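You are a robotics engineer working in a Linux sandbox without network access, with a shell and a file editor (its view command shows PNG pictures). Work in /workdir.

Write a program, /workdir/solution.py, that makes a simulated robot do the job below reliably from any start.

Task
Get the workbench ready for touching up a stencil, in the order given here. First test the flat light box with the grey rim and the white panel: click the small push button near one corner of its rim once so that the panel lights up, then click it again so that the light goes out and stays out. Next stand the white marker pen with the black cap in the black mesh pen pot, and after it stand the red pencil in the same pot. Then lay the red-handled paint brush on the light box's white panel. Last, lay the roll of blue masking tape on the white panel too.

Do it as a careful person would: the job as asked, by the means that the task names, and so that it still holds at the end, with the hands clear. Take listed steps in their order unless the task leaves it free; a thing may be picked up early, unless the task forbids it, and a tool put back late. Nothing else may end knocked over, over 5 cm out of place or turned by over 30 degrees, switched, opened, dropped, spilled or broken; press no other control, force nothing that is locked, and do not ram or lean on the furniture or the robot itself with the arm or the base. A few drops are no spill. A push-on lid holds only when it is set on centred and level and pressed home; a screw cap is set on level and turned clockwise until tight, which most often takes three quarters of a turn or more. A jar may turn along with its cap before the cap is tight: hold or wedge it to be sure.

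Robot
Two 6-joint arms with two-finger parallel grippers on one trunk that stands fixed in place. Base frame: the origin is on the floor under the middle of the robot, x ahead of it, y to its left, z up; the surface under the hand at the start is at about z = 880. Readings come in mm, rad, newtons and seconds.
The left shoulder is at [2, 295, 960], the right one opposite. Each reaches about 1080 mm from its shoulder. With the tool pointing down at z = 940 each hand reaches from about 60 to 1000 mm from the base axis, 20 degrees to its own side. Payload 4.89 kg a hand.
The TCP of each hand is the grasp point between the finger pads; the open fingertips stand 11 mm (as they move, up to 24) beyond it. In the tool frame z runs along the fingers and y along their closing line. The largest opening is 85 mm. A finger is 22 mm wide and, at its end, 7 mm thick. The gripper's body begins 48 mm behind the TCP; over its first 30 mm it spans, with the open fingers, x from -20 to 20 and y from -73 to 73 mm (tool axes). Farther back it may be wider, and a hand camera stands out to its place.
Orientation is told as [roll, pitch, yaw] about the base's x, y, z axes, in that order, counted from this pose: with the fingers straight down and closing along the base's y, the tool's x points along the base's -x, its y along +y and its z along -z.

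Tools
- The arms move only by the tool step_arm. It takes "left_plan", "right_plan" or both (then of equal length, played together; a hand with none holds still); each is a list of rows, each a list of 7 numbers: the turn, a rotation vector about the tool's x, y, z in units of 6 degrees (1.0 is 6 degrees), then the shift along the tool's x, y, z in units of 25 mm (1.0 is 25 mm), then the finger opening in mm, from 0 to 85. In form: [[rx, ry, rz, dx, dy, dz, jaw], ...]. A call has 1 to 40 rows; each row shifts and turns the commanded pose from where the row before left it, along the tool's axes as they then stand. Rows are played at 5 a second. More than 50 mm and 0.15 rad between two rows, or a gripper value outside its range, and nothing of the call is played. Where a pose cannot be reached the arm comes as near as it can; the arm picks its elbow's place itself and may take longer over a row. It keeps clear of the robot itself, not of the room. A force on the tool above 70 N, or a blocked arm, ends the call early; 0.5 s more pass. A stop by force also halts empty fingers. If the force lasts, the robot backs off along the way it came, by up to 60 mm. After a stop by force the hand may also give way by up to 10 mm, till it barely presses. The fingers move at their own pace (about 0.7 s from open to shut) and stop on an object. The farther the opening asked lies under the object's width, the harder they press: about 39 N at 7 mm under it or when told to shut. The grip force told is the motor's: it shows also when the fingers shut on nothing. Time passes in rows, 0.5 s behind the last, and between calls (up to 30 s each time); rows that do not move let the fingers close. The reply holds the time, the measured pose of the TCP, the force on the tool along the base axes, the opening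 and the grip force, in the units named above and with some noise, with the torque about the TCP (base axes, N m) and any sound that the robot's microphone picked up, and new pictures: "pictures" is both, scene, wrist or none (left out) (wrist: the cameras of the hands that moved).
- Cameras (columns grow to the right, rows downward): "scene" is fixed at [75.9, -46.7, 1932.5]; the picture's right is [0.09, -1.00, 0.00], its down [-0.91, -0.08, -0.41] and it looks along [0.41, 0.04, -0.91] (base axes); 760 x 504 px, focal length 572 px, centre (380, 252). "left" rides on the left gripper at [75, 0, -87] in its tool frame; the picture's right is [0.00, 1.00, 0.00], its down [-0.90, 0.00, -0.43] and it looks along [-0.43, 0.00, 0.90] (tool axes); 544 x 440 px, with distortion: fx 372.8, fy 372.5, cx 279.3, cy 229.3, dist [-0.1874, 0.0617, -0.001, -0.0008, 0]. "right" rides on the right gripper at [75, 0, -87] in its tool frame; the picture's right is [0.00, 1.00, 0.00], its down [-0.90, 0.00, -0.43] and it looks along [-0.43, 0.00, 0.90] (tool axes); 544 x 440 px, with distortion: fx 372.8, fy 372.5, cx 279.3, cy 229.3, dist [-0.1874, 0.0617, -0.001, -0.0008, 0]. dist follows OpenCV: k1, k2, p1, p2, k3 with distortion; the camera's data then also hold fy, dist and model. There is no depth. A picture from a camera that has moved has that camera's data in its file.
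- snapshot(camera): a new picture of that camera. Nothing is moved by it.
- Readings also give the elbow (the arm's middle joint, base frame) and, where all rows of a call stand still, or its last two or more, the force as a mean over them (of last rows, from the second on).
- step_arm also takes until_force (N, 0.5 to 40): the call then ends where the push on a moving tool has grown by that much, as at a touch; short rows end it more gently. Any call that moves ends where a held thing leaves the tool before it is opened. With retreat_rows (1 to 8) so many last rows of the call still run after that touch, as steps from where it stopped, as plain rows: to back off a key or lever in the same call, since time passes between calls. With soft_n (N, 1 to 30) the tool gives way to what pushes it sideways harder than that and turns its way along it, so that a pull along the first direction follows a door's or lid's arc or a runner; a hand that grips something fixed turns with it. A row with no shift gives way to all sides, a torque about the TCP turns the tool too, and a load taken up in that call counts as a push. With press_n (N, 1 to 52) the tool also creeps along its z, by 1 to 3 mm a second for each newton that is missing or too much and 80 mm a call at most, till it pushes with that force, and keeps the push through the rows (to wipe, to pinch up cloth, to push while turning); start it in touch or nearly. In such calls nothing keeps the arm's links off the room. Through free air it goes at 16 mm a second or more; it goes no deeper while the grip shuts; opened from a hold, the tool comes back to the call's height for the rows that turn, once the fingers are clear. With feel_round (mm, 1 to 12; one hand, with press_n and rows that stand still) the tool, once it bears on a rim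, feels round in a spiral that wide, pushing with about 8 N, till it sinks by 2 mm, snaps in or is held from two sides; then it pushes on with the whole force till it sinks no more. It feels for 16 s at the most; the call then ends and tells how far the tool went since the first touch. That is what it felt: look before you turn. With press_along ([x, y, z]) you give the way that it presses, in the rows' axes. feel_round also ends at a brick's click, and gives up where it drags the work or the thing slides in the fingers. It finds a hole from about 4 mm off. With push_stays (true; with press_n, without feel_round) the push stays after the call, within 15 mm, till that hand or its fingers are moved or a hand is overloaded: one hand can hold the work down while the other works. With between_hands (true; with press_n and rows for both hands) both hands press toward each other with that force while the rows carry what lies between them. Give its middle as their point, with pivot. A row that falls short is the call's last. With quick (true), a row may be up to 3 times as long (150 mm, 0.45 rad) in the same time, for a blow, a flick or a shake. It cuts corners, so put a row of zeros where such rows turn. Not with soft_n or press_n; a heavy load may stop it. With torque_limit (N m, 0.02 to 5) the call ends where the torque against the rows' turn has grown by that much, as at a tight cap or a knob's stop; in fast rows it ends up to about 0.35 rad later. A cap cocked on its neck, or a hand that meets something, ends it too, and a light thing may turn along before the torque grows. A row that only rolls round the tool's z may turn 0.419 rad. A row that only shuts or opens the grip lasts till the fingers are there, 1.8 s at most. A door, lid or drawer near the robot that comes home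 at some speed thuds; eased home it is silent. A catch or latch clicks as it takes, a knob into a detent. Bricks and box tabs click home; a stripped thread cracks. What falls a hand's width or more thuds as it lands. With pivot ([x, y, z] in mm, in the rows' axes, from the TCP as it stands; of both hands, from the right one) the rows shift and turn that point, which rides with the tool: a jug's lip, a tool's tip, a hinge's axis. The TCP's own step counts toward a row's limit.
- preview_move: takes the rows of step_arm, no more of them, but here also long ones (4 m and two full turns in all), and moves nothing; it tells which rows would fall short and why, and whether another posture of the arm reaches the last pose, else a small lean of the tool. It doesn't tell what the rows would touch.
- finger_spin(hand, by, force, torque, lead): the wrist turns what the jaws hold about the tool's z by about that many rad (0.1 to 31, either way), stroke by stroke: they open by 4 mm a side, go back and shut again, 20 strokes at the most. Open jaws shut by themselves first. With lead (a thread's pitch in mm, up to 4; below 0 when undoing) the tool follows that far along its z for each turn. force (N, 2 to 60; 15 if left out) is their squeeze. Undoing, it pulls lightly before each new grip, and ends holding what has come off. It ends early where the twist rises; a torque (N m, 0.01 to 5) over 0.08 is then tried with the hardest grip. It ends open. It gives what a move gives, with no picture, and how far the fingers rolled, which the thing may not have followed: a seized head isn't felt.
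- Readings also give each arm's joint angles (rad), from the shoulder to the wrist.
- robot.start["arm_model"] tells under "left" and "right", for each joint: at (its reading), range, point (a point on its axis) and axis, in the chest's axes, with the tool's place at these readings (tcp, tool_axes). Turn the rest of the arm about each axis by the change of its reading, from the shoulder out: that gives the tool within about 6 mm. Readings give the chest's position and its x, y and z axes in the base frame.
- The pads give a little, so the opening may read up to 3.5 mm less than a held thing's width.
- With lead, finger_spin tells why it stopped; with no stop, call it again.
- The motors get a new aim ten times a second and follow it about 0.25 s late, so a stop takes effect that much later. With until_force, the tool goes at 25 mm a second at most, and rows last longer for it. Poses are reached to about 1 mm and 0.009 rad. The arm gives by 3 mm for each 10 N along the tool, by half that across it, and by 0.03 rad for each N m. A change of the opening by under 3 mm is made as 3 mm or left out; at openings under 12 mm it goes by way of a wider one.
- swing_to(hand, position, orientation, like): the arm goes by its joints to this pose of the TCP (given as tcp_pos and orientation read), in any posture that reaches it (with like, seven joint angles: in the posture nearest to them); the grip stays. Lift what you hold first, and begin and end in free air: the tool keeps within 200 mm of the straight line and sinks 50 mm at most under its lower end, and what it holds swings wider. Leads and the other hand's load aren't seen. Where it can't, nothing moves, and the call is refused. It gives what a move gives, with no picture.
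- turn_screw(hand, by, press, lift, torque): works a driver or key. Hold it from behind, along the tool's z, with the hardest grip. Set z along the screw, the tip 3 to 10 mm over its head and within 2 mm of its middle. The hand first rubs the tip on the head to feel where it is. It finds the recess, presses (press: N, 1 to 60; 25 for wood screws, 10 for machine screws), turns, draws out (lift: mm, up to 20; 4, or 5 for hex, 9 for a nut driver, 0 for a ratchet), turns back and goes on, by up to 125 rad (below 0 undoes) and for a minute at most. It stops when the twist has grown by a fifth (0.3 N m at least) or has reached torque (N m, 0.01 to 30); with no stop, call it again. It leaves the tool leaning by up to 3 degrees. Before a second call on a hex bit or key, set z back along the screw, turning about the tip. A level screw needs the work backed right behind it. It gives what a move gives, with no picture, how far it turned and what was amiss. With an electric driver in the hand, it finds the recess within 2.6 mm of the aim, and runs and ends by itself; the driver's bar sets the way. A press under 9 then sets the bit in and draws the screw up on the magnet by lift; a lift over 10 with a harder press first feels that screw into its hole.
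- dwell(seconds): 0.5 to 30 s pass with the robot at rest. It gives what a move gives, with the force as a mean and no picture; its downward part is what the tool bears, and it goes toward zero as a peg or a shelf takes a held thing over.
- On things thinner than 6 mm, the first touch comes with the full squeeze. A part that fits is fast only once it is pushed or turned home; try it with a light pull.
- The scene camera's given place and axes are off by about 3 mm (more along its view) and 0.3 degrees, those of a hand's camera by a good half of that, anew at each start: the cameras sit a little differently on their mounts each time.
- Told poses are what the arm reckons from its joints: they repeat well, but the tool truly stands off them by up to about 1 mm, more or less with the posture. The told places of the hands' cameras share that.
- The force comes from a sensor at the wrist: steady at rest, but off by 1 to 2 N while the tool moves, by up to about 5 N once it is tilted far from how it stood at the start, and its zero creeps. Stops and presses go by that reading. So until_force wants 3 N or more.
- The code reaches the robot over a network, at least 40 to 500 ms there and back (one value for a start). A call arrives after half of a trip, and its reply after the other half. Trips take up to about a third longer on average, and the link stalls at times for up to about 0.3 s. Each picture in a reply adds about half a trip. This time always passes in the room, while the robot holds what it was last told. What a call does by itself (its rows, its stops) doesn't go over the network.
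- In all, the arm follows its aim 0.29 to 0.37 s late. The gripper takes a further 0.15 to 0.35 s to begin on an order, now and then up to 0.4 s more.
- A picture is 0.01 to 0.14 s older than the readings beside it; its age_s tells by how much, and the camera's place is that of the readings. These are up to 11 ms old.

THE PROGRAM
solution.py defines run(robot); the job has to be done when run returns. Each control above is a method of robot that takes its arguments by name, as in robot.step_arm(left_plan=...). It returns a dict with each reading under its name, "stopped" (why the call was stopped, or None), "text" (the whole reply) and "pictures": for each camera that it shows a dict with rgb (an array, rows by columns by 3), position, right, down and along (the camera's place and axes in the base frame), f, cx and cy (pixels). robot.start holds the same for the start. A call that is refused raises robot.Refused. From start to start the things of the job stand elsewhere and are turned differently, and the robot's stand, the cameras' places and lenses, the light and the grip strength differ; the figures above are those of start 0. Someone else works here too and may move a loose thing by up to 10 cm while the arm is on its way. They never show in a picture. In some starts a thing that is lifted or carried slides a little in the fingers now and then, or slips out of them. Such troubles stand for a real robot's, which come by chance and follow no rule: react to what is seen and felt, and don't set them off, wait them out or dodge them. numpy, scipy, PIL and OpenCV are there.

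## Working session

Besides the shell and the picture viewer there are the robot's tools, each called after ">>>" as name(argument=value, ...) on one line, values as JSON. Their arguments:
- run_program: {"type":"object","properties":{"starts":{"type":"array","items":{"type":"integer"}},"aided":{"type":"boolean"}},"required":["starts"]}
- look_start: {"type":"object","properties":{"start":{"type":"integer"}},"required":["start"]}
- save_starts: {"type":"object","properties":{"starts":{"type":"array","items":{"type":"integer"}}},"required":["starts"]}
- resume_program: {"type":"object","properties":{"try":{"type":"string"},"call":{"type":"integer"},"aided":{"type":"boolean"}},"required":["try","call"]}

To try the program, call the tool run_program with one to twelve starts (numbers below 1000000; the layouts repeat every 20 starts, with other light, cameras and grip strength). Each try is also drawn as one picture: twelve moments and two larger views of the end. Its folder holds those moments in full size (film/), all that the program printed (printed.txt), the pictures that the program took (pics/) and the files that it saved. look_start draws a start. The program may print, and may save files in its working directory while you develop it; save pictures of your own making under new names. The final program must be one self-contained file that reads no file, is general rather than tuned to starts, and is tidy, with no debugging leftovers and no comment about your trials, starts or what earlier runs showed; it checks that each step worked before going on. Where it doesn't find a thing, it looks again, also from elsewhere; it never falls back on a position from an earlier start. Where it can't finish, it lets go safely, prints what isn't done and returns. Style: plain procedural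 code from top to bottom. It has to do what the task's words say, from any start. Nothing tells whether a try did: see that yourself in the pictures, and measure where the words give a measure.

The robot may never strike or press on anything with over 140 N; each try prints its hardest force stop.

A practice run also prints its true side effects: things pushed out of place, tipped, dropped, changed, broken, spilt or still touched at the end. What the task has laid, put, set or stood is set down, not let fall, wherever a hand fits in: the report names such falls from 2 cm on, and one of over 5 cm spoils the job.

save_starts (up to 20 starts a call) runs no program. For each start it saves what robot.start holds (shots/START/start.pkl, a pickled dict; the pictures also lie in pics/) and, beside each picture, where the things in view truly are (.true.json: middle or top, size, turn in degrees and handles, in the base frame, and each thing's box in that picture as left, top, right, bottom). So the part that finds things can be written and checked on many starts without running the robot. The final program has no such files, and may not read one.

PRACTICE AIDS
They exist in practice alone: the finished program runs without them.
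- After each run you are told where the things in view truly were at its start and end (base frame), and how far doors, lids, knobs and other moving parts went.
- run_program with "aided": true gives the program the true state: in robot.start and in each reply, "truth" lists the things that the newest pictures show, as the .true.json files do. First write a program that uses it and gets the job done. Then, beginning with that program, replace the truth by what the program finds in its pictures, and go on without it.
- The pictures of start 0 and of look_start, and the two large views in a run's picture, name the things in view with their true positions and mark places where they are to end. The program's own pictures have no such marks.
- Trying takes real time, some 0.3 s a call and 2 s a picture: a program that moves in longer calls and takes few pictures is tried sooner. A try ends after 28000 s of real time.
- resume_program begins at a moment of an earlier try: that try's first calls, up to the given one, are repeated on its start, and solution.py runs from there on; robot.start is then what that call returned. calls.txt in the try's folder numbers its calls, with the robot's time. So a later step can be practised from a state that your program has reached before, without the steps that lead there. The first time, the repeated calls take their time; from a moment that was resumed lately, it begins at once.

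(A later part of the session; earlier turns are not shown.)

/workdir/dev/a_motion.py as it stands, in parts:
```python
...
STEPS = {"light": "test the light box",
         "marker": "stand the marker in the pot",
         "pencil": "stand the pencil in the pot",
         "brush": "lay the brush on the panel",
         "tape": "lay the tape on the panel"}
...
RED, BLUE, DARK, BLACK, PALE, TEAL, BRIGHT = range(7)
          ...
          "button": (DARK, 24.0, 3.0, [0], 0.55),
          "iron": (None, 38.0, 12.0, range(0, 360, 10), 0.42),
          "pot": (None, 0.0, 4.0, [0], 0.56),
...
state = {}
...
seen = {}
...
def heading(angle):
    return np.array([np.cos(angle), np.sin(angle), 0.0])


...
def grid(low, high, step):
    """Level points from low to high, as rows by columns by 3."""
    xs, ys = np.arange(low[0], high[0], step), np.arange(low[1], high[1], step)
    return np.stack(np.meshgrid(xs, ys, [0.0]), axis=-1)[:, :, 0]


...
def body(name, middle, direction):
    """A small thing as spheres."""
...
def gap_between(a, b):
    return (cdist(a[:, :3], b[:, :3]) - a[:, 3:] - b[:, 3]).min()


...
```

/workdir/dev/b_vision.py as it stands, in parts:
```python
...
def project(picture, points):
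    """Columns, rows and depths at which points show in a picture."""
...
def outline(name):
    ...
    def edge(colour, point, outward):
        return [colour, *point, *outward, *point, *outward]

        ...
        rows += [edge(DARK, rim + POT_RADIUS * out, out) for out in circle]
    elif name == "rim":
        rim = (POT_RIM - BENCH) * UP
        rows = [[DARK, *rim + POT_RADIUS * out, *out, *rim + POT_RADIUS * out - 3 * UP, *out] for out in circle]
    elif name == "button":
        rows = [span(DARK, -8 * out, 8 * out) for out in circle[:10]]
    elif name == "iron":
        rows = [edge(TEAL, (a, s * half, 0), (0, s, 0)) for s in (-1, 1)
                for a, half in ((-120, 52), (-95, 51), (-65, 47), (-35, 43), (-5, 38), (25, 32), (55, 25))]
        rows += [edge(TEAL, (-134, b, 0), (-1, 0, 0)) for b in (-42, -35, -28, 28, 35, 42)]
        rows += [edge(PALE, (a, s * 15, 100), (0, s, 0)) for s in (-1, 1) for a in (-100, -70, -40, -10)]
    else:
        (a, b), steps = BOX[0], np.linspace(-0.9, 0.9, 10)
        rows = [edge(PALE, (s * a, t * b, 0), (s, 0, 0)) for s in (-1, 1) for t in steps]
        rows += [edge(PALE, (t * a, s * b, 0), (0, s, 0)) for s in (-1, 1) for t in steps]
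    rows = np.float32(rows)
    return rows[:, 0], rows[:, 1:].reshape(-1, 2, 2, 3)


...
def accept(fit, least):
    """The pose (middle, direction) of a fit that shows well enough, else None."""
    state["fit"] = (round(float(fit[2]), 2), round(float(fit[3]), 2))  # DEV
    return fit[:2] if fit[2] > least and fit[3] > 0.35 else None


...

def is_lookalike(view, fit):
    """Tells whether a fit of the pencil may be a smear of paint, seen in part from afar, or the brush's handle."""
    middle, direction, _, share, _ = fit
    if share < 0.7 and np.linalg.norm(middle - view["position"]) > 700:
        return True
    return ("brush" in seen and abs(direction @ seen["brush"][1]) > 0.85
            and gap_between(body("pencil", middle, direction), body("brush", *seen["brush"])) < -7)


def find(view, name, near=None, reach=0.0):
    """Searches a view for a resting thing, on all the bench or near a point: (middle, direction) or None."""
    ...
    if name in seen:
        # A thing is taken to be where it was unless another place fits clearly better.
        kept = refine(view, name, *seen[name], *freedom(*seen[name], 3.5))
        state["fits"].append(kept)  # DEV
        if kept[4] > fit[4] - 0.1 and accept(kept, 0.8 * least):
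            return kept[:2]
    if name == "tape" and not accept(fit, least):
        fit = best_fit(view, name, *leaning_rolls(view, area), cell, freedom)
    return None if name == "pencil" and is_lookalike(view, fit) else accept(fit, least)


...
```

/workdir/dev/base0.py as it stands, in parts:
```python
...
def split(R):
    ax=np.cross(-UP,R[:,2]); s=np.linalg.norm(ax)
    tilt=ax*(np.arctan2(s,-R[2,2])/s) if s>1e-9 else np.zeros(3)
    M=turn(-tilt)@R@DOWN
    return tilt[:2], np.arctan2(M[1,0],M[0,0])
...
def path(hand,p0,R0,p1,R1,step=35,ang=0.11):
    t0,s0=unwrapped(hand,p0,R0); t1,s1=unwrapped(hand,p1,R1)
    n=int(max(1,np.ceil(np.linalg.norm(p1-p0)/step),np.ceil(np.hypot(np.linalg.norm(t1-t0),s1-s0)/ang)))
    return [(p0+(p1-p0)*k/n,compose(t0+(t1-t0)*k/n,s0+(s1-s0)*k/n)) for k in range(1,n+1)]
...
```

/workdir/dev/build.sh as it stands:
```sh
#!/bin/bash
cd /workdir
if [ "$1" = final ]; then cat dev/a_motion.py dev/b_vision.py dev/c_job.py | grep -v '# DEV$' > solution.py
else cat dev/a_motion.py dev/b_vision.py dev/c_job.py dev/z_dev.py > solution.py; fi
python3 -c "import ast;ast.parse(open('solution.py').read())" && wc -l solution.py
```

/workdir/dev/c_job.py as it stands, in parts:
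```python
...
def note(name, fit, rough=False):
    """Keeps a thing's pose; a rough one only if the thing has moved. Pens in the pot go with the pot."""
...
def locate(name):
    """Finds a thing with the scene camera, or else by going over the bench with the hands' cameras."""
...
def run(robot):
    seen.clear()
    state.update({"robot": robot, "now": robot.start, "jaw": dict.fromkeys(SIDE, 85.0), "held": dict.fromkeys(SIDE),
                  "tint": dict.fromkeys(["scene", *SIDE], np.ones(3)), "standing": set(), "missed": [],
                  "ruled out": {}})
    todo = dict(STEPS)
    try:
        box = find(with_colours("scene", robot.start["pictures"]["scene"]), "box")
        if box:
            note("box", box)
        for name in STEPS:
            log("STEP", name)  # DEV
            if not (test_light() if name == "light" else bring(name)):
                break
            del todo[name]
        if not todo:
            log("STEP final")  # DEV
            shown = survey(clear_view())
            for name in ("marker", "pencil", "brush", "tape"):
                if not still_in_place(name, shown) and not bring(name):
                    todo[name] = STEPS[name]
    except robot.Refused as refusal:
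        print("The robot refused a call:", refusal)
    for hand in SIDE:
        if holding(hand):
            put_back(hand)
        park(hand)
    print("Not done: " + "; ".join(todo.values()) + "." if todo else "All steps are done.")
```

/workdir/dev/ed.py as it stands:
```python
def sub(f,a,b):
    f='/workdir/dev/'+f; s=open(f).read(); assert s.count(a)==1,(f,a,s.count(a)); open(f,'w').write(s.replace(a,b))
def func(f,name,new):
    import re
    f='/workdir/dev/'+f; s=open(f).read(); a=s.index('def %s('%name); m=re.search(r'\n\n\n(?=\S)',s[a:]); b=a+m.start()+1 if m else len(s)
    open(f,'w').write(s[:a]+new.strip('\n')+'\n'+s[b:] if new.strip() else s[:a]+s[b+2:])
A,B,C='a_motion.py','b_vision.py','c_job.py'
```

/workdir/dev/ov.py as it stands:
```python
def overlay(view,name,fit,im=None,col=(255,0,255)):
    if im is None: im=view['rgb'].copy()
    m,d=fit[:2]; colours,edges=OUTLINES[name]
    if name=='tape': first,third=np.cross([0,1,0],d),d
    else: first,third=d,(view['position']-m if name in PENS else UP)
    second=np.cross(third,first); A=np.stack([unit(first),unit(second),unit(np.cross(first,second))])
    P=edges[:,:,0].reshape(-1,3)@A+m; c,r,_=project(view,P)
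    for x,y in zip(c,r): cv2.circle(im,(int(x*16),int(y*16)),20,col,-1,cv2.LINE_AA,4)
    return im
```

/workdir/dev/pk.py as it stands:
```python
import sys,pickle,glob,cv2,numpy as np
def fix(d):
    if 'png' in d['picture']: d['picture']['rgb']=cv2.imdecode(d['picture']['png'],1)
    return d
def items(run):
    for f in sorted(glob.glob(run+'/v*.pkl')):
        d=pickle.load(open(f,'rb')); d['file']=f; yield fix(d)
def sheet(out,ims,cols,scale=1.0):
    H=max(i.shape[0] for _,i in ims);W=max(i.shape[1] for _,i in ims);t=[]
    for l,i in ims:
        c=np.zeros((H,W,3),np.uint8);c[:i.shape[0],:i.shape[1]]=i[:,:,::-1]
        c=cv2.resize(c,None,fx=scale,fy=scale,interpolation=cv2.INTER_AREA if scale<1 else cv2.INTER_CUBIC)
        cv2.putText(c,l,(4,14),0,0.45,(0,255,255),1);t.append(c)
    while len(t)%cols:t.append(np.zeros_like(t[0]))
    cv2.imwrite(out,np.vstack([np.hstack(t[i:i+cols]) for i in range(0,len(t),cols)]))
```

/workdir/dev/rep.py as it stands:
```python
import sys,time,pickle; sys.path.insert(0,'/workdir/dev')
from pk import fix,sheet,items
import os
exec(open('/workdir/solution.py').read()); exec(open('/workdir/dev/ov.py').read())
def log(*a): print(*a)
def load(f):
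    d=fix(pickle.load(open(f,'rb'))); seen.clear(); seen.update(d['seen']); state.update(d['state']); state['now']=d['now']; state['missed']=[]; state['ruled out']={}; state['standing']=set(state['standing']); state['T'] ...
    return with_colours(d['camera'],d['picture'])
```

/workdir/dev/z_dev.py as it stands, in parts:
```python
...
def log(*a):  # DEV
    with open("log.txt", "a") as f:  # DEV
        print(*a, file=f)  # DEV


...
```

```bash
cd /workdir && python3 - <<'E'
import sys; sys.path.insert(0,'/workdir/dev')
from ed import *
sub(B, '''                for a, half in ((-120, 52), (-95, 51), (-65, 47), (-35, 43), (-5, 38), (25, 32), (55, 25))]
        rows += [edge(TEAL, (-134, b, 0), (-1, 0, 0)) for b in (-42, -35, -28, 28, 35, 42)]
        rows += [edge(PALE, (a, s * 15, 100), (0, s, 0)) for s in (-1, 1) for a in (-100, -70, -40, -10)]
''', '''                for a, half in ((-120, 56), (-90, 54), (-50, 49), (-10, 43), (30, 35), (70, 25), (110, 14))]
        rows += [edge(TEAL, (-134, s * b, 20), (-1, 0, 0)) for s in (-1, 1) for b in (26, 32, 38, 44)]
''')
sub(A, '"iron": (None, 38.0, 12.0, range(0, 360, 10), 0.42)', '"iron": (None, 18.0, 12.0, range(0, 360, 10), 0.48)')
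sub(C, '''            note("box", box)
        for name in STEPS:''', '''            note("box", box)
        # The arms have to know the tall things before they come down among them.
        for name in ("box", "iron", "pot"):
            if name not in seen:
                locate(name)
        for name in STEPS:''')
E
dev/build.sh; cat > /tmp/t.py <<'E'
exec(open('/workdir/dev/rep.py').read())
import glob
from multiprocessing import Pool
def one(d):
    f=d+'/v001.pkl'
    v=load(f); seen.pop('iron',None); t=state['T'].get('iron')
    if v['rgb'].shape[1]<700: return None
    box=seen.get('box')
    find(v,'iron'); b=max(state['fits'],key=lambda x:x[4])
    c=box[0]+[-75,345,0]
    P=grid(c[:2]-[170,90],c[:2]+[170,90],2.0).reshape(-1,3); m=np.zeros(v['rgb'].shape[:2],np.uint8)
    for z in (880,930,980,1030):
        col,row,_=project(v,P*[1,1,0]+[0,0,z]); ok=(col>0)&(col<759)&(row>0)&(row<503); m[row[ok].astype(int),col[ok].astype(int)]=1
    v['colours'][:,cv2.dilate(m,np.ones((3,3)))>0]=np.nan
    find(v,'iron'); g=max(state['fits'],key=lambda x:x[4])
    return d[14:],round(float(b[2]),2),round(float(b[3]),2),(b[0]-c).round()[:2].tolist(),round(float(np.degrees(np.arctan2(b[1][1],b[1][0])))),'false',round(float(g[2]),2),round(float(g[3]),2)
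def two(f):
    v=load(f); t=state['T'].get('iron')
    if not t or v['rgb'].shape[1]>700: return None
    seen.pop('iron',None); c=np.array(t['centre'],float)
    fit=find(v,'iron',c+[40,-60,0],260); b=max(state['fits'],key=lambda x:x[4])
    return f[14:],round(float(b[2]),2),round(float(b[3]),2),fit and round(np.linalg.norm((fit[0]-c)[:2]))
def three(f):
    v=load(f); t=state['T'].get('iron')
    if v['rgb'].shape[1]<700 or 'iron' not in seen: return None
    c=seen['box'][0]+[-75,345,0]; seen['iron']=(c*[1,1,0]+[0,0,898],heading(0))
    fit=find(v,'iron')
    return fit and (round(np.linalg.norm((fit[0]-c)[:2])),f[14:],state['fit'])
ds=sorted(glob.glob('/workdir/runs/01[2346]_*')+glob.glob('/workdir/runs/02[02]_*'))
with Pool(os.cpu_count()) as p:
    R=[r for r in p.map(one,ds) if r]; Q=[r for r in p.map(two,[d+'/v%03d.pkl'%n for d in ds[:32] for n in (9,10)]) if r]
    W=[r for r in p.map(three,[f for d in ds[:32] for f in sorted(glob.glob(d+'/v*.pkl'))[20:]]) if r]
R.sort(key=lambda r:r[1])
for r in R[:2]: print(*r)
print('worst err',sorted(R,key=lambda r:-np.hypot(*r[3]))[:1]); print('worst angle',max(abs(r[4]) for r in R))
print('false',sorted([(r[6],r[7]) for r in R if r[7]>0.35])[::-1][:8], len(R))
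print('hand found',sum(q[3] is not None for q in Q),len(Q),sorted([q[1:] for q in Q if q[3]],key=lambda q:-q[2])[:5], [q[1:] for q in Q if q[3] is None])
print('later scene',len(W),sorted(W)[::-1][:6])
E
OMP_NUM_THREADS=1 python3 /tmp/t.py
```

```text
1391 solution.py
020_start100 0.57 1.0 [-2.0, 2.0] -1 false 0.25 1.0
022_start100 0.57 1.0 [-2.0, 2.0] -1 false 0.25 1.0
worst err [('013_start23', 0.71, 0.86, [6.0, 9.0], -1, 'false', 0.96, 0.09)]
worst angle 4
false [(0.68, 0.36), (0.48, 0.73), (0.45, 0.82), (0.44, 0.91), (0.44, 0.41), (0.43, 0.86), (0.42, 0.91), (0.42, 0.59)] 58
hand found 55 64 [(0.96, 0.41, 144), (0.74, 0.45, 125), (0.77, 0.45, 125), (0.75, 0.55, 125), (0.76, 0.55, 124)] [(0.0, 0.0, None), (0.0, 0.0, None), (0.0, 0.0, None), (0.27, 0.09, None), (0.86, 0.32, None), (0.85, 0.32, None), (0.0, 0.0, None), (0.81, 0.32, None), (0.78, 0.32, None)]
later scene 151 [(246, '012_start15/v032.pkl', (0.5, 1.0)), (244, '013_start26/v036.pkl', (0.5, 1.0)), (176, '014_start55/v035.pkl', (0.54, 0.5)), (134, '014_start40/v032.pkl', (0.65, 0.55)), (122, '013_start31/v036.pkl', (0.85, 0.5)), (116, '014_start57/v037.pkl', (0.88, 0.55))]
```

```bash
cd /workdir && python3 - <<'E'
import sys; sys.path.insert(0,'/workdir/dev')
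from ed import *
sub(B, '''for s in (-1, 1) for b in (26, 32, 38, 44)]
''', '''for s in (-1, 1) for b in (26, 32, 38, 44)]
        rows += [edge(PALE, (a, s * 15, 120), (0, s, 0)) for s in (-1, 1) for a in (-90, -50, -10)]
''')
func(B, 'is_lookalike', '''def is_lookalike(view, name, fit):
    """Tells whether a fit may be of something else: paint on the bench, a teal tool or the brush's red handle."""
    middle, direction, _, share, _ = fit
    if share < 0.7 and (name == "iron" or name == "pencil" and np.linalg.norm(middle - view["position"]) > 700):
        return True
    return (name == "pencil" and "brush" in seen and abs(direction @ seen["brush"][1]) > 0.85
            and gap_between(body(name, middle, direction), body("brush", *seen["brush"])) < -7)
''')
sub(B, 'return None if name == "pencil" and is_lookalike(view, fit) else accept(fit, least)', 'return None if is_lookalike(view, name, fit) else accept(fit, least)')
sub(A, 'range(0, 360, 10), 0.48)', 'range(0, 360, 10), 0.46)')
E
dev/build.sh; OMP_NUM_THREADS=1 python3 /tmp/t.py; grep -n "def is_lookalike" -A12 dev/b_vision.py
```

```text
1392 solution.py
013_start23 0.54 0.89 [6.0, 9.0] -1 false 0.55 0.07
016_start61 0.54 1.0 [4.0, 7.0] 0 false 0.35 0.64
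worst err [('013_start23', 0.54, 0.89, [6.0, 9.0], -1, 'false', 0.55, 0.07)]
worst angle 4
false [(0.54, 0.36), (0.43, 0.68), (0.39, 0.68), (0.38, 0.36), (0.37, 0.89), (0.37, 0.68), (0.37, 0.54), (0.37, 0.46)] 58
hand found 37 64 [(0.55, 0.75, 12), (0.46, 0.96, 10), (0.56, 0.75, 9), (0.51, 0.71, 9), (0.52, 0.71, 9)] [(0.76, 0.61, None), (0.75, 0.61, None), (0.0, 0.0, None), (0.0, 0.0, None), (0.45, 0.75, None), (0.44, 1.0, None), (0.8, 0.57, None), (0.79, 0.57, None), (0.0, 0.0, None), (0.46, 0.96, None), (0.75, 0.57, None), (0.75, 0.57, None), (0.64, 0.36, None), (0.63, 0.36, None), (0.27, 0.07, None), (0.8, 0.25, None), (0.76, 0.25, None), (0.51, 0.64, None), (0.51, 0.64, None), (0.46, 0.89, None), (0.44, 0.96, None), (0.75, 0.61, None), (0.76, 0.68, None), (0.0, 0.0, None), (0.5, 0.64, None), (0.83, 0.25, None), (0.84, 0.25, None)]
later scene 143 [(16, '013_start21/v032.pkl', (0.79, 0.54)), (16, '012_start17/v036.pkl', (0.64, 1.0)), (16, '012_start17/v034.pkl', (0.82, 0.46)), (16, '012_start17/v028.pkl', (0.64, 1.0)), (16, '012_start17/v026.pkl', (0.64, 1.0)), (16, '012_start17/v021.pkl', (0.65, 1.0))]
230:def is_lookalike(view, name, fit):
231-    """Tells whether a fit may be of something else: paint on the bench, a teal tool or the brush's red handle."""
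232-    middle, direction, _, share, _ = fit
233-    if share < 0.7 and (name == "iron" or name == "pencil" and np.linalg.norm(middle - view["position"]) > 700):
234-        return True
235-    return (name == "pencil" and "brush" in seen and abs(direction @ seen["brush"][1]) > 0.85
236-            and gap_between(body(name, middle, direction), body("brush", *seen["brush"])) < -7)
237-
238-
239-def find(view, name, near=None, reach=0.0):
240-    """Searches a view for a resting thing, on all the bench or near a point: (middle, direction) or None."""
241-    colour, height, cell, angles, least = SEARCH[name]
242-    area = grid(*(WORK_AREA if near is None else (near[:2] - reach, near[:2] + reach)), cell)
```

```bash
cd /workdir && sed -i 's/range(0, 360, 10), 0.46)/range(0, 360, 10), 0.44)/' dev/a_motion.py && dev/build.sh && cat > dev/errs.py <<'E'
import re,glob,sys,numpy as np
for pat in sys.argv[1:]:
    for d in sorted(glob.glob('/workdir/runs/%s_*'%pat)):
        pic=0
        for l in open(d+'/log.txt'):
            if l.startswith('PIC'): pic=l.split()[1]
            m=re.search(r'see (\w+) (\w+) (\w*) (\([^)]*\)).*ERR \[([^\]]*)\]',l)
            if m and np.linalg.norm([float(x) for x in m[5].split()])>(20 if m[2]!='iron' else 25) and not (m[2]=='iron' and pat<'023'):
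                print(d[14:],pic,m[1],m[2],m[3],m[4],m[5])
E
python3 dev/errs.py 012 013 014 022 | head -40
```

```text
1392 solution.py
012_start15 16 left pencil held (0.67, 0.84)  6. -4. 24.
012_start2 14 right pencil low (0.59, 0.58)  -9. -81.  -0.
013_start38 44 right marker  (0.64, 0.67) 189. 109. -58.
013_start38 49 right marker  (0.65, 0.67) 191. 110. -58.
013_start38 54 right marker  (0.67, 0.61) 191. 109. -58.
022_start110 14 right tape  (0.88, 0.4)  1. -8. 19.
022_start110 21 scene tape  (0.66, 1.0) -2. -6. 19.
022_start110 26 scene tape  (0.67, 1.0) -2. -6. 19.
022_start110 28 scene tape  (0.66, 1.0) -2. -6. 19.
```

>>> run_program(starts=[114,116,117,118,119,120,121,122,123,124], aided=true)

```text
start 114: the program ran to its end; ended at 284 s after 116 calls; force stops 1, the hardest at 109 N; side effects: none; picture: runs/023_start114/film.png
truly, at the start (base frame, mm): light box power button middle [720.0, 5.0, 902.0], slid to -0.0 (shut 0.0, open 2.0); black marker middle [348.0, -45.0, 888.0], turned 90.0 degrees; pen pot middle [330.0, 60.0, 929.0], turned 90.0 degrees; pencil middle [346.0, -189.0, 884.0], turned 105.0 degrees; paint brush middle [243.0, -216.0, 888.0], turned 110.0 degrees; light box top top [571.0, -160.0, 902.0], turned 90.0 degrees; masking tape middle [227.0, 151.0, 904.0], turned 77.0 degrees; iron heat dial middle [490.0, 185.0, 967.0], turned to 0.0 degrees (shut 0.0, open 270.0); iron middle [505.0, 185.0, 964.0], turned 180.0 degrees; light box middle [580.0, -160.0, 891.0], turned 90.0 degrees; iron cord middle [519.0, 243.0, 901.0]; ceramic iron rest middle [505.0, 185.0, 884.0], turned 90.0 degrees; iron plug middle [788.0, 160.0, 1060.0], turned -90.0 degrees; marker cap middle [398.0, -45.0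, 888.0], turned 90.0 degrees; heat gun switch middle [559.0, 394.0, 932.0], slid to -0.0 (shut 0.0, open 12.0); mixing cup middle [295.0, 400.0, 928.0], turned 90.0 degrees
truly, at the end (base frame, mm): light box power button middle [720.0, 5.0, 902.0], slid to -0.0 (shut 0.0, open 2.0); black marker middle [345.0, 59.0, 945.0], turned 4.0 degrees; pen pot middle [330.0, 60.0, 929.0], turned 90.0 degrees; pencil middle [345.0, 70.0, 956.0], turned -177.0 degrees; paint brush middle [526.0, -210.0, 910.0], turned 90.0 degrees; light box top top [571.0, -160.0, 902.0], turned 90.0 degrees; masking tape middle [619.0, -62.0, 914.0], turned 75.0 degrees; iron heat dial middle [491.0, 185.0, 967.0], turned to 0.0 degrees (shut 0.0, open 270.0); mixing cup middle [295.0, 400.0, 928.0], turned 90.0 degrees; heat gun middle [556.0, 456.0, 911.0], turned 90.0 degrees; iron cord middle [507.0, 229.0, 908.0]; iron middle [505.0, 185.0, 964.0], turned 180.0 degrees; ceramic iron rest middle [505.0, 185.0, 884.0], turned 90.0 degrees; steel plate for the heat gun middle [552.0, 470.0, 881.0], turned 90.0 degrees; stirring stick middle [220.0, 400.0, 882.0], turned 90.0 degrees; marker cap middle [362.0, 57.0, 993.0], turned 4.0 degrees
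truly, parts that move: light box power button slides from 0 (shut) to 2 (open) mm: -0 at the start, -0 to 2 on the way, -0 at the end; iron heat dial turns from 0 (shut) to 270 (open) degrees: 0 at the start, 0 to 0 on the way, 0 at the end; heat gun switch slides from 0 (shut) to 12 (open) mm: -0 at the start, -0 to -0 on the way, -0 at the end; kitchen scale tare button slides from 0 (shut) to 2 (open) mm: -0 at the start, -0 to -0 on the way, -0 at the end
All steps are done.

start 116: the program ran to its end; ended at 372 s after 160 calls; force stops 0; side effects: none; picture: runs/023_start116/film.png
truly, at the start (base frame, mm): light box power button middle [720.0, 5.0, 902.0], slid to -0.0 (shut 0.0, open 2.0); black marker middle [348.0, -45.0, 888.0], turned 90.0 degrees; pen pot middle [330.0, 60.0, 929.0], turned 90.0 degrees; pencil middle [364.0, -216.0, 884.0], turned 84.0 degrees; paint brush middle [240.0, -100.0, 888.0], turned 90.0 degrees; light box top top [571.0, -160.0, 902.0], turned 90.0 degrees; masking tape middle [227.0, 151.0, 904.0], turned 77.0 degrees; iron heat dial middle [490.0, 185.0, 967.0], turned to 0.0 degrees (shut 0.0, open 270.0); iron middle [505.0, 185.0, 964.0], turned 180.0 degrees; iron cord middle [519.0, 243.0, 901.0]; ceramic iron rest middle [505.0, 185.0, 884.0], turned 90.0 degrees; iron plug middle [788.0, 160.0, 1060.0], turned -90.0 degrees; marker cap middle [398.0, -45.0, 888.0], turned 90.0 degrees; heat gun switch middle [559.0, 394.0, 932.0], slid to -0.0 (shut 0.0, open 12.0); mixing cup middle [295.0, 400.0, 928.0], turned 90.0 degrees; heat gun middle [556.0, 456.0, 911.0], turned 90.0 degrees
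truly, at the end (base frame, mm): light box power button middle [720.0, 5.0, 902.0], slid to -0.0 (shut 0.0, open 2.0); black marker middle [345.0, 63.0, 945.0], turned 21.0 degrees; pen pot middle [330.0, 60.0, 929.0], turned 90.0 degrees; pencil middle [331.0, 90.0, 968.0], turned 58.0 degrees; paint brush middle [524.0, -206.0, 910.0], turned 91.0 degrees; light box top top [571.0, -160.0, 902.0], turned 90.0 degrees; masking tape middle [617.0, -61.0, 914.0], turned 75.0 degrees; iron heat dial middle [490.0, 185.0, 967.0], turned to 0.0 degrees (shut 0.0, open 270.0); heat gun switch middle [559.0, 394.0, 932.0], slid to -0.0 (shut 0.0, open 12.0); mixing cup middle [295.0, 400.0, 928.0], turned 90.0 degrees; heat gun middle [556.0, 456.0, 911.0], turned 90.0 degrees; iron cord middle [519.0, 233.0, 906.0]; iron middle [505.0, 185.0, 964.0], turned 180.0 degrees; ceramic iron rest middle [505.0, 185.0, 884.0], turned 90.0 degrees; steel plate for the heat gun middle [552.0, 470.0, 881.0], turned 90.0 degrees; marker cap middle [362.0, 66.0, 993.0], turned 21.0 degrees
truly, parts that move: light box power button slides from 0 (shut) to 2 (open) mm: -0 at the start, -0 to 0.9 on the way, -0 at the end; iron heat dial turns from 0 (shut) to 270 (open) degrees: 0 at the start, 0 to 0 on the way, 0 at the end; heat gun switch slides from 0 (shut) to 12 (open) mm: -0 at the start, -0 to -0 on the way, -0 at the end; kitchen scale tare button slides from 0 (shut) to 2 (open) mm: -0 at the start, -0 to -0 on the way, -0 at the end
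All steps are done.

start 117: the program ran to its end; ended at 390 s after 155 calls; force stops 0; side effects: none; picture: runs/023_start117/film.png
truly, at the start (base frame, mm): light box power button middle [770.0, 105.0, 902.0], slid to -0.0 (shut 0.0, open 2.0); black marker middle [398.0, 55.0, 888.0], turned 90.0 degrees; pen pot middle [380.0, 160.0, 929.0], turned 90.0 degrees; pencil middle [349.0, -95.0, 884.0], turned 85.0 degrees; paint brush middle [290.0, 0.0, 888.0], turned 90.0 degrees; light box top top [621.0, -60.0, 902.0], turned 90.0 degrees; masking tape middle [274.0, 258.0, 906.0], turned 73.0 degrees; iron heat dial middle [540.0, 285.0, 967.0], turned to 0.0 degrees (shut 0.0, open 270.0); iron middle [555.0, 285.0, 964.0], turned 180.0 degrees; iron cord middle [570.0, 345.0, 901.0]; ceramic iron rest middle [555.0, 285.0, 884.0], turned 90.0 degrees; iron plug middle [838.0, 260.0, 1060.0], turned -90.0 degrees; measuring jug middle [725.0, 70.0, 1502.0], turned -90.0 degrees; marker cap middle [448.0, 55.0, 888.0], turned 90.0 degrees; heat gun switch middle [609.0, 494.0, 932.0], slid to -0.0 (shut 0.0, open 12.0); mixing cup middle [345.0, 500.0, 928.0], turned 90.0 degrees
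truly, at the end (base frame, mm): light box power button middle [770.0, 105.0, 902.0], slid to -0.0 (shut 0.0, open 2.0); black marker middle [396.0, 167.0, 946.0], turned 24.0 degrees; pen pot middle [380.0, 160.0, 929.0], turned 90.0 degrees; pencil middle [396.0, 156.0, 955.0], turned -172.0 degrees; paint brush middle [575.0, -105.0, 910.0], turned 90.0 degrees; light box top top [621.0, -60.0, 902.0], turned 90.0 degrees; masking tape middle [670.0, 39.0, 914.0], turned 75.0 degrees; iron heat dial middle [542.0, 286.0, 967.0], turned to 0.0 degrees (shut 0.0, open 270.0); marker cap middle [410.0, 171.0, 994.0], turned 24.0 degrees; iron middle [557.0, 286.0, 964.0], turned 179.0 degrees; iron cord middle [560.0, 338.0, 904.0]; ceramic iron rest middle [555.0, 285.0, 884.0], turned 90.0 degrees; heat gun switch middle [609.0, 494.0, 932.0], slid to -0.0 (shut 0.0, open 12.0); spare black shirt panel middle [529.0, -485.0, 880.0], its own corners [[793.0, -686.0, 880.0], [798.0, -288.0, 880.0], [264.0, -313.0, 880.0], [264.0, -650.0, 880.0]], 100% lying open; heat gun middle [606.0, 556.0, 911.0], turned 90.0 degrees; stirring stick middle [270.0, 500.0, 882.0], turned 90.0 degrees
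truly, parts that move: light box power button slides from 0 (shut) to 2 (open) mm: -0 at the start, -0 to 1.5 on the way, -0 at the end; iron heat dial turns from 0 (shut) to 270 (open) degrees: 0 at the start, 0 to 0 on the way, 0 at the end; heat gun switch slides from 0 (shut) to 12 (open) mm: -0 at the start, -0 to -0 on the way, -0 at the end
All steps are done.

start 118: the program ran to its end; ended at 284 s after 118 calls; force stops 0; side effects: none; picture: runs/023_start118/film.png
truly, at the start (base frame, mm): light box power button middle [720.0, 55.0, 902.0], slid to -0.0 (shut 0.0, open 2.0); black marker middle [348.0, 5.0, 888.0], turned 90.0 degrees; pen pot middle [291.0, 72.0, 929.0], turned -87.0 degrees; pencil middle [358.0, -144.0, 884.0], turned 89.0 degrees; paint brush middle [233.0, -220.0, 888.0], turned -89.0 degrees; light box top top [571.0, -110.0, 902.0], turned 90.0 degrees; masking tape middle [218.0, 223.0, 913.0], turned 58.0 degrees; iron heat dial middle [490.0, 235.0, 967.0], turned to 0.0 degrees (shut 0.0, open 270.0); iron middle [505.0, 235.0, 964.0], turned 180.0 degrees; ceramic iron rest middle [505.0, 235.0, 884.0], turned 90.0 degrees; marker cap middle [398.0, 5.0, 888.0], turned 90.0 degrees; iron cord middle [523.0, 296.0, 901.0]; funnel middle [675.0, 210.0, 1492.0], turned -90.0 degrees; iron plug middle [788.0, 210.0, 1060.0], turned -90.0 degrees; measuring jug middle [675.0, 20.0, 1502.0], turned -90.0 degrees; light box middle [580.0, -110.0, 891.0], turned 90.0 degrees
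truly, at the end (base frame, mm): light box power button middle [720.0, 55.0, 902.0], slid to -0.0 (shut 0.0, open 2.0); black marker middle [307.0, 69.0, 945.0], turned 10.0 degrees; pen pot middle [291.0, 72.0, 929.0], turned -87.0 degrees; pencil middle [306.0, 80.0, 956.0], turned 178.0 degrees; paint brush middle [525.0, -151.0, 910.0], turned -90.0 degrees; light box top top [571.0, -110.0, 902.0], turned 90.0 degrees; masking tape middle [621.0, -9.0, 914.0], turned 63.0 degrees; iron heat dial middle [491.0, 236.0, 967.0], turned to 0.0 degrees (shut 0.0, open 270.0); iron middle [506.0, 236.0, 964.0], turned 180.0 degrees; iron cord middle [525.0, 297.0, 901.0]; mixing cup middle [295.0, 450.0, 928.0], turned 90.0 degrees; heat gun middle [556.0, 506.0, 911.0], turned 90.0 degrees; ceramic iron rest middle [505.0, 235.0, 884.0], turned 90.0 degrees; spare black shirt panel middle [479.0, -535.0, 880.0], its own corners [[743.0, -736.0, 880.0], [748.0, -338.0, 880.0], [214.0, -363.0, 880.0], [214.0, -700.0, 880.0]], 100% lying open; marker cap middle [323.0, 67.0, 993.0], turned 10.0 degrees; steel plate for the heat gun middle [552.0, 520.0, 881.0], turned 90.0 degrees
truly, parts that move: light box power button slides from 0 (shut) to 2 (open) mm: -0 at the start, -0 to 1.6 on the way, -0 at the end; iron heat dial turns from 0 (shut) to 270 (open) degrees: 0 at the start, 0 to 0 on the way, 0 at the end; heat gun switch slides from 0 (shut) to 12 (open) mm: -0 at the start, -0 to -0 on the way, -0 at the end
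All steps are done.

start 119: the program ran to its end; ended at 317 s after 117 calls; force stops 0; side effects: none; picture: runs/023_start119/film.png
truly, at the start (base frame, mm): light box power button middle [820.0, 55.0, 902.0], slid to -0.0 (shut 0.0, open 2.0); black marker middle [448.0, 5.0, 888.0], turned 90.0 degrees; pen pot middle [439.0, 89.0, 929.0], turned -82.0 degrees; pencil middle [416.0, -110.0, 884.0], turned 101.0 degrees; paint brush middle [315.0, -11.0, 888.0], turned -80.0 degrees; light box top top [671.0, -110.0, 902.0], turned 90.0 degrees; masking tape middle [324.0, 208.0, 906.0], turned 73.0 degrees; iron heat dial middle [590.0, 235.0, 967.0], turned to 0.0 degrees (shut 0.0, open 270.0); marker cap middle [498.0, 5.0, 888.0], turned 90.0 degrees; iron middle [605.0, 235.0, 964.0], turned 180.0 degrees
truly, at the end (base frame, mm): light box power button middle [820.0, 55.0, 902.0], slid to -0.0 (shut 0.0, open 2.0); black marker middle [456.0, 89.0, 946.0], turned 22.0 degrees; pen pot middle [439.0, 89.0, 929.0], turned -82.0 degrees; pencil middle [450.0, 103.0, 955.0], turned -160.0 degrees; paint brush middle [625.0, -154.0, 910.0], turned -91.0 degrees; light box top top [671.0, -110.0, 902.0], turned 90.0 degrees; masking tape middle [720.0, -10.0, 914.0], turned 75.0 degrees; mixing cup middle [395.0, 450.0, 928.0], turned 90.0 degrees; iron heat dial middle [591.0, 236.0, 967.0], turned to 0.0 degrees (shut 0.0, open 270.0); stirring stick middle [320.0, 450.0, 882.0], turned 90.0 degrees; marker cap middle [471.0, 91.0, 994.0], turned 22.0 degrees; iron middle [606.0, 236.0, 964.0], turned 179.0 degrees; iron cord middle [626.0, 286.0, 908.0]; heat gun middle [656.0, 506.0, 911.0], turned 90.0 degrees;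 ceramic iron rest middle [605.0, 235.0, 884.0], turned 90.0 degrees; spare black shirt panel middle [579.0, -535.0, 880.0], its own corners [[843.0, -736.0, 880.0], [848.0, -338.0, 880.0], [314.0, -363.0, 880.0], [314.0, -700.0, 880.0]], 100% lying open
truly, parts that move: light box power button slides from 0 (shut) to 2 (open) mm: -0 at the start, -0 to 2 on the way, -0 at the end; iron heat dial turns from 0 (shut) to 270 (open) degrees: 0 at the start, 0 to 0 on the way, 0 at the end; heat gun switch slides from 0 (shut) to 12 (open) mm: -0 at the start, -0 to -0 on the way, -0 at the end
All steps are done.

start 120: the program ran to its end; ended at 415 s after 172 calls; force stops 0; side effects: none; picture: runs/023_start120/film.png
truly, at the start (base frame, mm): light box power button middle [770.0, 55.0, 902.0], slid to -0.0 (shut 0.0, open 2.0); black marker middle [398.0, 5.0, 888.0], turned 90.0 degrees; pen pot middle [408.0, 91.0, 929.0], turned 87.0 degrees; pencil middle [306.0, -275.0, 884.0], turned 6.0 degrees; paint brush middle [273.0, -28.0, 888.0], turned -105.0 degrees; light box top top [621.0, -110.0, 902.0], turned 90.0 degrees; masking tape middle [274.0, 208.0, 906.0], turned 73.0 degrees; iron heat dial middle [540.0, 235.0, 967.0], turned to 0.0 degrees (shut 0.0, open 270.0); iron middle [555.0, 235.0, 964.0], turned 180.0 degrees; marker cap middle [448.0, 5.0, 888.0], turned 90.0 degrees; ceramic iron rest middle [555.0, 235.0, 884.0], turned 90.0 degrees; iron cord middle [570.0, 295.0, 901.0]; measuring jug middle [725.0, 20.0, 1502.0], turned -90.0 degrees; iron plug middle [838.0, 210.0, 1060.0], turned -90.0 degrees; mixing cup middle [345.0, 450.0, 928.0], turned 90.0 degrees; heat gun switch middle [609.0,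 444.0, 932.0], slid to -0.0 (shut 0.0, open 12.0)
truly, at the end (base frame, mm): light box power button middle [770.0, 55.0, 902.0], slid to -0.0 (shut 0.0, open 2.0); black marker middle [422.0, 97.0, 945.0], turned 9.0 degrees; pen pot middle [408.0, 91.0, 929.0], turned 87.0 degrees; pencil middle [426.0, 85.0, 956.0], turned 10.0 degrees; paint brush middle [576.0, -150.0, 910.0], turned -90.0 degrees; light box top top [621.0, -110.0, 902.0], turned 90.0 degrees; masking tape middle [668.0, -11.0, 914.0], turned 74.0 degrees; iron heat dial middle [541.0, 236.0, 967.0], turned to 0.0 degrees (shut 0.0, open 270.0); mixing cup middle [345.0, 450.0, 928.0], turned 90.0 degrees; iron middle [556.0, 236.0, 964.0], turned 179.0 degrees; iron cord middle [570.0, 286.0, 906.0]; marker cap middle [439.0, 98.0, 993.0], turned 9.0 degrees; heat gun switch middle [609.0, 444.0, 932.0], slid to -0.0 (shut 0.0, open 12.0); heat gun middle [606.0, 506.0, 911.0], turned 90.0 degrees; ceramic iron rest middle [555.0, 235.0, 884.0], turned 90.0 degrees; stirring stick middle [270.0, 450.0, 882.0], turned 90.0 degrees
truly, parts that move: light box power button slides from 0 (shut) to 2 (open) mm: -0 at the start, -0 to 1 on the way, -0 at the end; iron heat dial turns from 0 (shut) to 270 (open) degrees: 0 at the start, 0 to 0 on the way, 0 at the end; heat gun switch slides from 0 (shut) to 12 (open) mm: -0 at the start, -0 to -0 on the way, -0 at the end
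All steps are done.

start 121: the program ran to its end; ended at 305 s after 123 calls; force stops 0; side effects: none; picture: runs/023_start121/film.png
truly, at the start (base frame, mm): light box power button middle [820.0, -45.0, 902.0], slid to -0.0 (shut 0.0, open 2.0); black marker middle [448.0, -95.0, 888.0], turned 90.0 degrees; pen pot middle [430.0, 10.0, 929.0], turned 90.0 degrees; pencil middle [461.0, -283.0, 884.0], turned 111.0 degrees; paint brush middle [340.0, -150.0, 888.0], turned 90.0 degrees; light box top top [671.0, -210.0, 902.0], turned 90.0 degrees; masking tape middle [324.0, 108.0, 906.0], turned 73.0 degrees; iron heat dial middle [590.0, 136.0, 967.0], turned to 0.0 degrees (shut 0.0, open 270.0); iron middle [605.0, 136.0, 964.0], turned 180.0 degrees; mixing cup middle [395.0, 350.0, 928.0], turned 90.0 degrees; marker cap middle [498.0, -95.0, 888.0], turned 90.0 degrees; light box middle [680.0, -210.0, 891.0], turned 90.0 degrees; ceramic iron rest middle [605.0, 135.0, 884.0], turned 90.0 degrees; iron cord middle [620.0, 196.0, 901.0]; stirring stick middle [320.0, 350.0, 882.0], turned 90.0 degrees
truly, at the end (base frame, mm): light box power button middle [820.0, -45.0, 902.0], slid to -0.0 (shut 0.0, open 2.0); black marker middle [446.0, 13.0, 945.0], turned 1.0 degrees; pen pot middle [430.0, 10.0, 929.0], turned 90.0 degrees; pencil middle [444.0, 1.0, 956.0], turned 174.0 degrees; paint brush middle [622.0, -253.0, 910.0], turned 89.0 degrees; light box top top [671.0, -210.0, 902.0], turned 90.0 degrees; masking tape middle [718.0, -108.0, 914.0], turned 44.0 degrees; mixing cup middle [395.0, 350.0, 928.0], turned 90.0 degrees; stirring stick middle [320.0, 350.0, 882.0], turned 90.0 degrees; kitchen scale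 tare button middle [339.0, 475.0, 899.0], slid to -0.0 (shut 0.0, open 2.0); heat gun middle [656.0, 407.0, 911.0], turned 90.0 degrees; kitchen scale middle [425.0, 530.0, 889.0], turned -90.0 degrees; heat gun switch middle [658.0, 344.0, 932.0], slid to -0.0 (shut 0.0, open 12.0); iron heat dial middle [591.0, 136.0, 967.0], turned to 0.0 degrees (shut 0.0, open 270.0); iron cord middle [608.0, 187.0, 908.0]; iron middle [606.0, 136.0, 964.0], turned 179.0 degrees
truly, parts that move: light box power button slides from 0 (shut) to 2 (open) mm: -0 at the start, -0 to 2 on the way, -0 at the end; iron heat dial turns from 0 (shut) to 270 (open) degrees: 0 at the start, 0 to 0 on the way, 0 at the end; kitchen scale tare button slides from 0 (shut) to 2 (open) mm: -0 at the start, -0 to -0 on the way, -0 at the end; heat gun switch slides from 0 (shut) to 12 (open) mm: -0 at the start, -0 to -0 on the way, -0 at the end
All steps are done.

start 122: the program ran to its end; ended at 288 s after 117 calls; force stops 0; side effects: none; picture: runs/023_start122/film.png
truly, at the start (base frame, mm): light box power button middle [770.0, 55.0, 902.0], slid to -0.0 (shut 0.0, open 2.0); black marker middle [398.0, 5.0, 888.0], turned 90.0 degrees; pen pot middle [400.0, 90.0, 929.0], turned -21.0 degrees; pencil middle [397.0, -223.0, 884.0], turned 84.0 degrees; paint brush middle [280.0, -37.0, 888.0], turned 98.0 degrees; light box top top [621.0, -110.0, 902.0], turned 90.0 degrees; masking tape middle [274.0, 208.0, 906.0], turned 73.0 degrees; iron heat dial middle [540.0, 235.0, 967.0], turned to 0.0 degrees (shut 0.0, open 270.0); iron middle [555.0, 235.0, 964.0], turned 180.0 degrees; iron cord middle [570.0, 295.0, 901.0]; ceramic iron rest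 middle [555.0, 235.0, 884.0], turned 90.0 degrees; iron plug middle [838.0, 210.0, 1060.0], turned -90.0 degrees; heat gun switch middle [609.0, 444.0, 932.0], slid to -0.0 (shut 0.0, open 12.0); light box middle [630.0, -110.0, 891.0], turned 90.0 degrees; heat gun middle [606.0, 506.0, 911.0], turned 90.0 degrees; marker cap middle [448.0, 5.0, 888.0], turned 90.0 degrees
truly, at the end (base frame, mm): light box power button middle [770.0, 55.0, 902.0], slid to -0.0 (shut 0.0, open 2.0); black marker middle [416.0, 92.0, 945.0], turned 9.0 degrees; pen pot middle [400.0, 90.0, 929.0], turned -21.0 degrees; pencil middle [414.0, 80.0, 955.0], turned 175.0 degrees; paint brush middle [572.0, -154.0, 910.0], turned 90.0 degrees; light box top top [621.0, -110.0, 902.0], turned 90.0 degrees; masking tape middle [668.0, -12.0, 914.0], turned 74.0 degrees; iron heat dial middle [541.0, 235.0, 967.0], turned to 0.0 degrees (shut 0.0, open 270.0); iron middle [555.0, 236.0, 964.0], turned 180.0 degrees; iron cord middle [574.0, 286.0, 908.0]; marker cap middle [433.0, 93.0, 993.0], turned 9.0 degrees; heat gun middle [606.0, 506.0, 911.0], turned 90.0 degrees; ceramic iron rest middle [555.0, 235.0, 884.0], turned 90.0 degrees; stirring stick middle [270.0, 450.0, 882.0], turned 90.0 degrees; spare black shirt panel middle [529.0, -535.0, 880.0], its own corners [[793.0, -736.0, 880.0], [798.0, -338.0, 880.0], [264.0, -363.0, 880.0], [264.0, -700.0, 880.0]], 100% lying open; steel plate for the heat gun middle [602.0, 520.0, 881.0], turned 90.0 degrees
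truly, parts that move: light box power button slides from 0 (shut) to 2 (open) mm: -0 at the start, -0 to 1.3 on the way, -0 at the end; iron heat dial turns from 0 (shut) to 270 (open) degrees: 0 at the start, 0 to 0 on the way, 0 at the end; heat gun switch slides from 0 (shut) to 12 (open) mm: -0 at the start, -0 to -0 on the way, -0 at the end
All steps are done.

start 123: the program ran to its end; ended at 318 s after 119 calls; force stops 0; side effects: none; picture: runs/023_start123/film.png
truly, at the start (base frame, mm): light box power button middle [820.0, 105.0, 902.0], slid to -0.0 (shut 0.0, open 2.0); black marker middle [448.0, 55.0, 888.0], turned 90.0 degrees; pen pot middle [348.0, 144.0, 929.0], turned -98.0 degrees; pencil middle [420.0, -180.0, 884.0], turned 90.0 degrees; paint brush middle [347.0, -91.0, 888.0], turned -81.0 degrees; light box top top [671.0, -60.0, 902.0], turned 90.0 degrees; masking tape middle [324.0, 258.0, 906.0], turned 73.0 degrees; iron heat dial middle [590.0, 285.0, 967.0], turned to 0.0 degrees (shut 0.0, open 270.0); marker cap middle [498.0, 55.0, 888.0], turned 90.0 degrees
truly, at the end (base frame, mm): light box power button middle [820.0, 105.0, 902.0], slid to -0.0 (shut 0.0, open 2.0); black marker middle [365.0, 154.0, 946.0], turned 17.0 degrees; pen pot middle [348.0, 144.0, 929.0], turned -98.0 degrees; pencil middle [359.0, 133.0, 955.0], turned 147.0 degrees; paint brush middle [625.0, -105.0, 910.0], turned -90.0 degrees; light box top top [671.0, -60.0, 902.0], turned 90.0 degrees; masking tape middle [720.0, 38.0, 914.0], turned 80.0 degrees; marker cap middle [379.0, 155.0, 994.0], turned 17.0 degrees; iron heat dial middle [597.0, 290.0, 967.0], turned to 0.0 degrees (shut 0.0, open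 270.0); iron middle [612.0, 290.0, 964.0], turned 176.0 degrees; iron cord middle [613.0, 343.0, 901.0]; ceramic iron rest middle [605.0, 285.0, 884.0], turned 90.0 degrees; spare black shirt panel middle [579.0, -485.0, 880.0], its own corners [[843.0, -686.0, 880.0], [848.0, -288.0, 880.0], [314.0, -313.0, 880.0], [314.0, -650.0, 880.0]], 100% lying open
truly, parts that move: light box power button slides from 0 (shut) to 2 (open) mm: -0 at the start, -0 to 1.4 on the way, -0 at the end; iron heat dial turns from 0 (shut) to 270 (open) degrees: 0 at the start, 0 to 0 on the way, 0 at the end; heat gun switch slides from 0 (shut) to 12 (open) mm: -0 at the start, -0 to -0 on the way, -0 at the end
All steps are done.

start 124: the program ran to its end; ended at 297 s after 127 calls; force stops 0; side effects: none; picture: runs/023_start124/film.png
truly, at the start (base frame, mm): light box power button middle [770.0, 55.0, 902.0], slid to -0.0 (shut 0.0, open 2.0); black marker middle [398.0, 5.0, 888.0], turned 90.0 degrees; pen pot middle [380.0, 110.0, 929.0], turned 90.0 degrees; pencil middle [389.0, -193.0, 884.0], turned -128.0 degrees; paint brush middle [290.0, -50.0, 888.0], turned 90.0 degrees; light box top top [621.0, -110.0, 902.0], turned 90.0 degrees; masking tape middle [274.0, 208.0, 906.0], turned 73.0 degrees; iron heat dial middle [540.0, 235.0, 967.0], turned to 0.0 degrees (shut 0.0, open 270.0); iron middle [555.0, 235.0, 964.0], turned 180.0 degrees; iron cord middle [570.0, 295.0, 901.0]; iron plug middle [838.0, 210.0, 1060.0], turned -90.0 degrees; ceramic iron rest middle [555.0, 235.0, 884.0], turned 90.0 degrees; kitchen timer middle [725.0, 350.0, 1447.0], turned -90.0 degrees; heat gun switch middle [609.0, 444.0, 932.0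], slid to -0.0 (shut 0.0, open 12.0); funnel middle [725.0, 210.0, 1492.0], turned -90.0 degrees; heat gun middle [606.0, 506.0, 911.0], turned 90.0 degrees
truly, at the end (base frame, mm): light box power button middle [770.0, 55.0, 902.0], slid to -0.0 (shut 0.0, open 2.0); black marker middle [395.0, 109.0, 945.0], turned 17.0 degrees; pen pot middle [380.0, 110.0, 929.0], turned 90.0 degrees; pencil middle [395.0, 120.0, 956.0], turned -179.0 degrees; paint brush middle [576.0, -157.0, 910.0], turned 91.0 degrees; light box top top [621.0, -110.0, 902.0], turned 90.0 degrees; masking tape middle [670.0, -14.0, 914.0], turned 74.0 degrees; iron heat dial middle [541.0, 236.0, 967.0], turned to 0.0 degrees (shut 0.0, open 270.0); mixing cup middle [345.0, 450.0, 928.0], turned 90.0 degrees; iron middle [556.0, 236.0, 964.0], turned 180.0 degrees; marker cap middle [413.0, 108.0, 993.0], turned 17.0 degrees; iron cord middle [573.0, 286.0, 906.0]; heat gun middle [606.0, 506.0, 911.0], turned 90.0 degrees; ceramic iron rest middle [555.0, 235.0, 884.0], turned 90.0 degrees; stirring stick middle [270.0, 450.0, 882.0], turned 90.0 degrees; spare black shirt panel middle [529.0, -535.0, 880.0], its own corners [[793.0, -736.0, 880.0], [798.0, -338.0, 880.0], [264.0, -363.0, 880.0], [264.0, -700.0, 880.0]], 100% lying open
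truly, parts that move: light box power button slides from 0 (shut) to 2 (open) mm: -0 at the start, -0 to 2 on the way, -0 at the end; iron heat dial turns from 0 (shut) to 270 (open) degrees: 0 at the start, 0 to 0 on the way, 0 at the end; heat gun switch slides from 0 (shut) to 12 (open) mm: -0 at the start, -0 to -0 on the way, -0 at the end; kitchen scale tare button slides from 0 (shut) to 2 (open) mm: -0 at the start, -0 to -0 on the way, -0 at the end
All steps are done.
```

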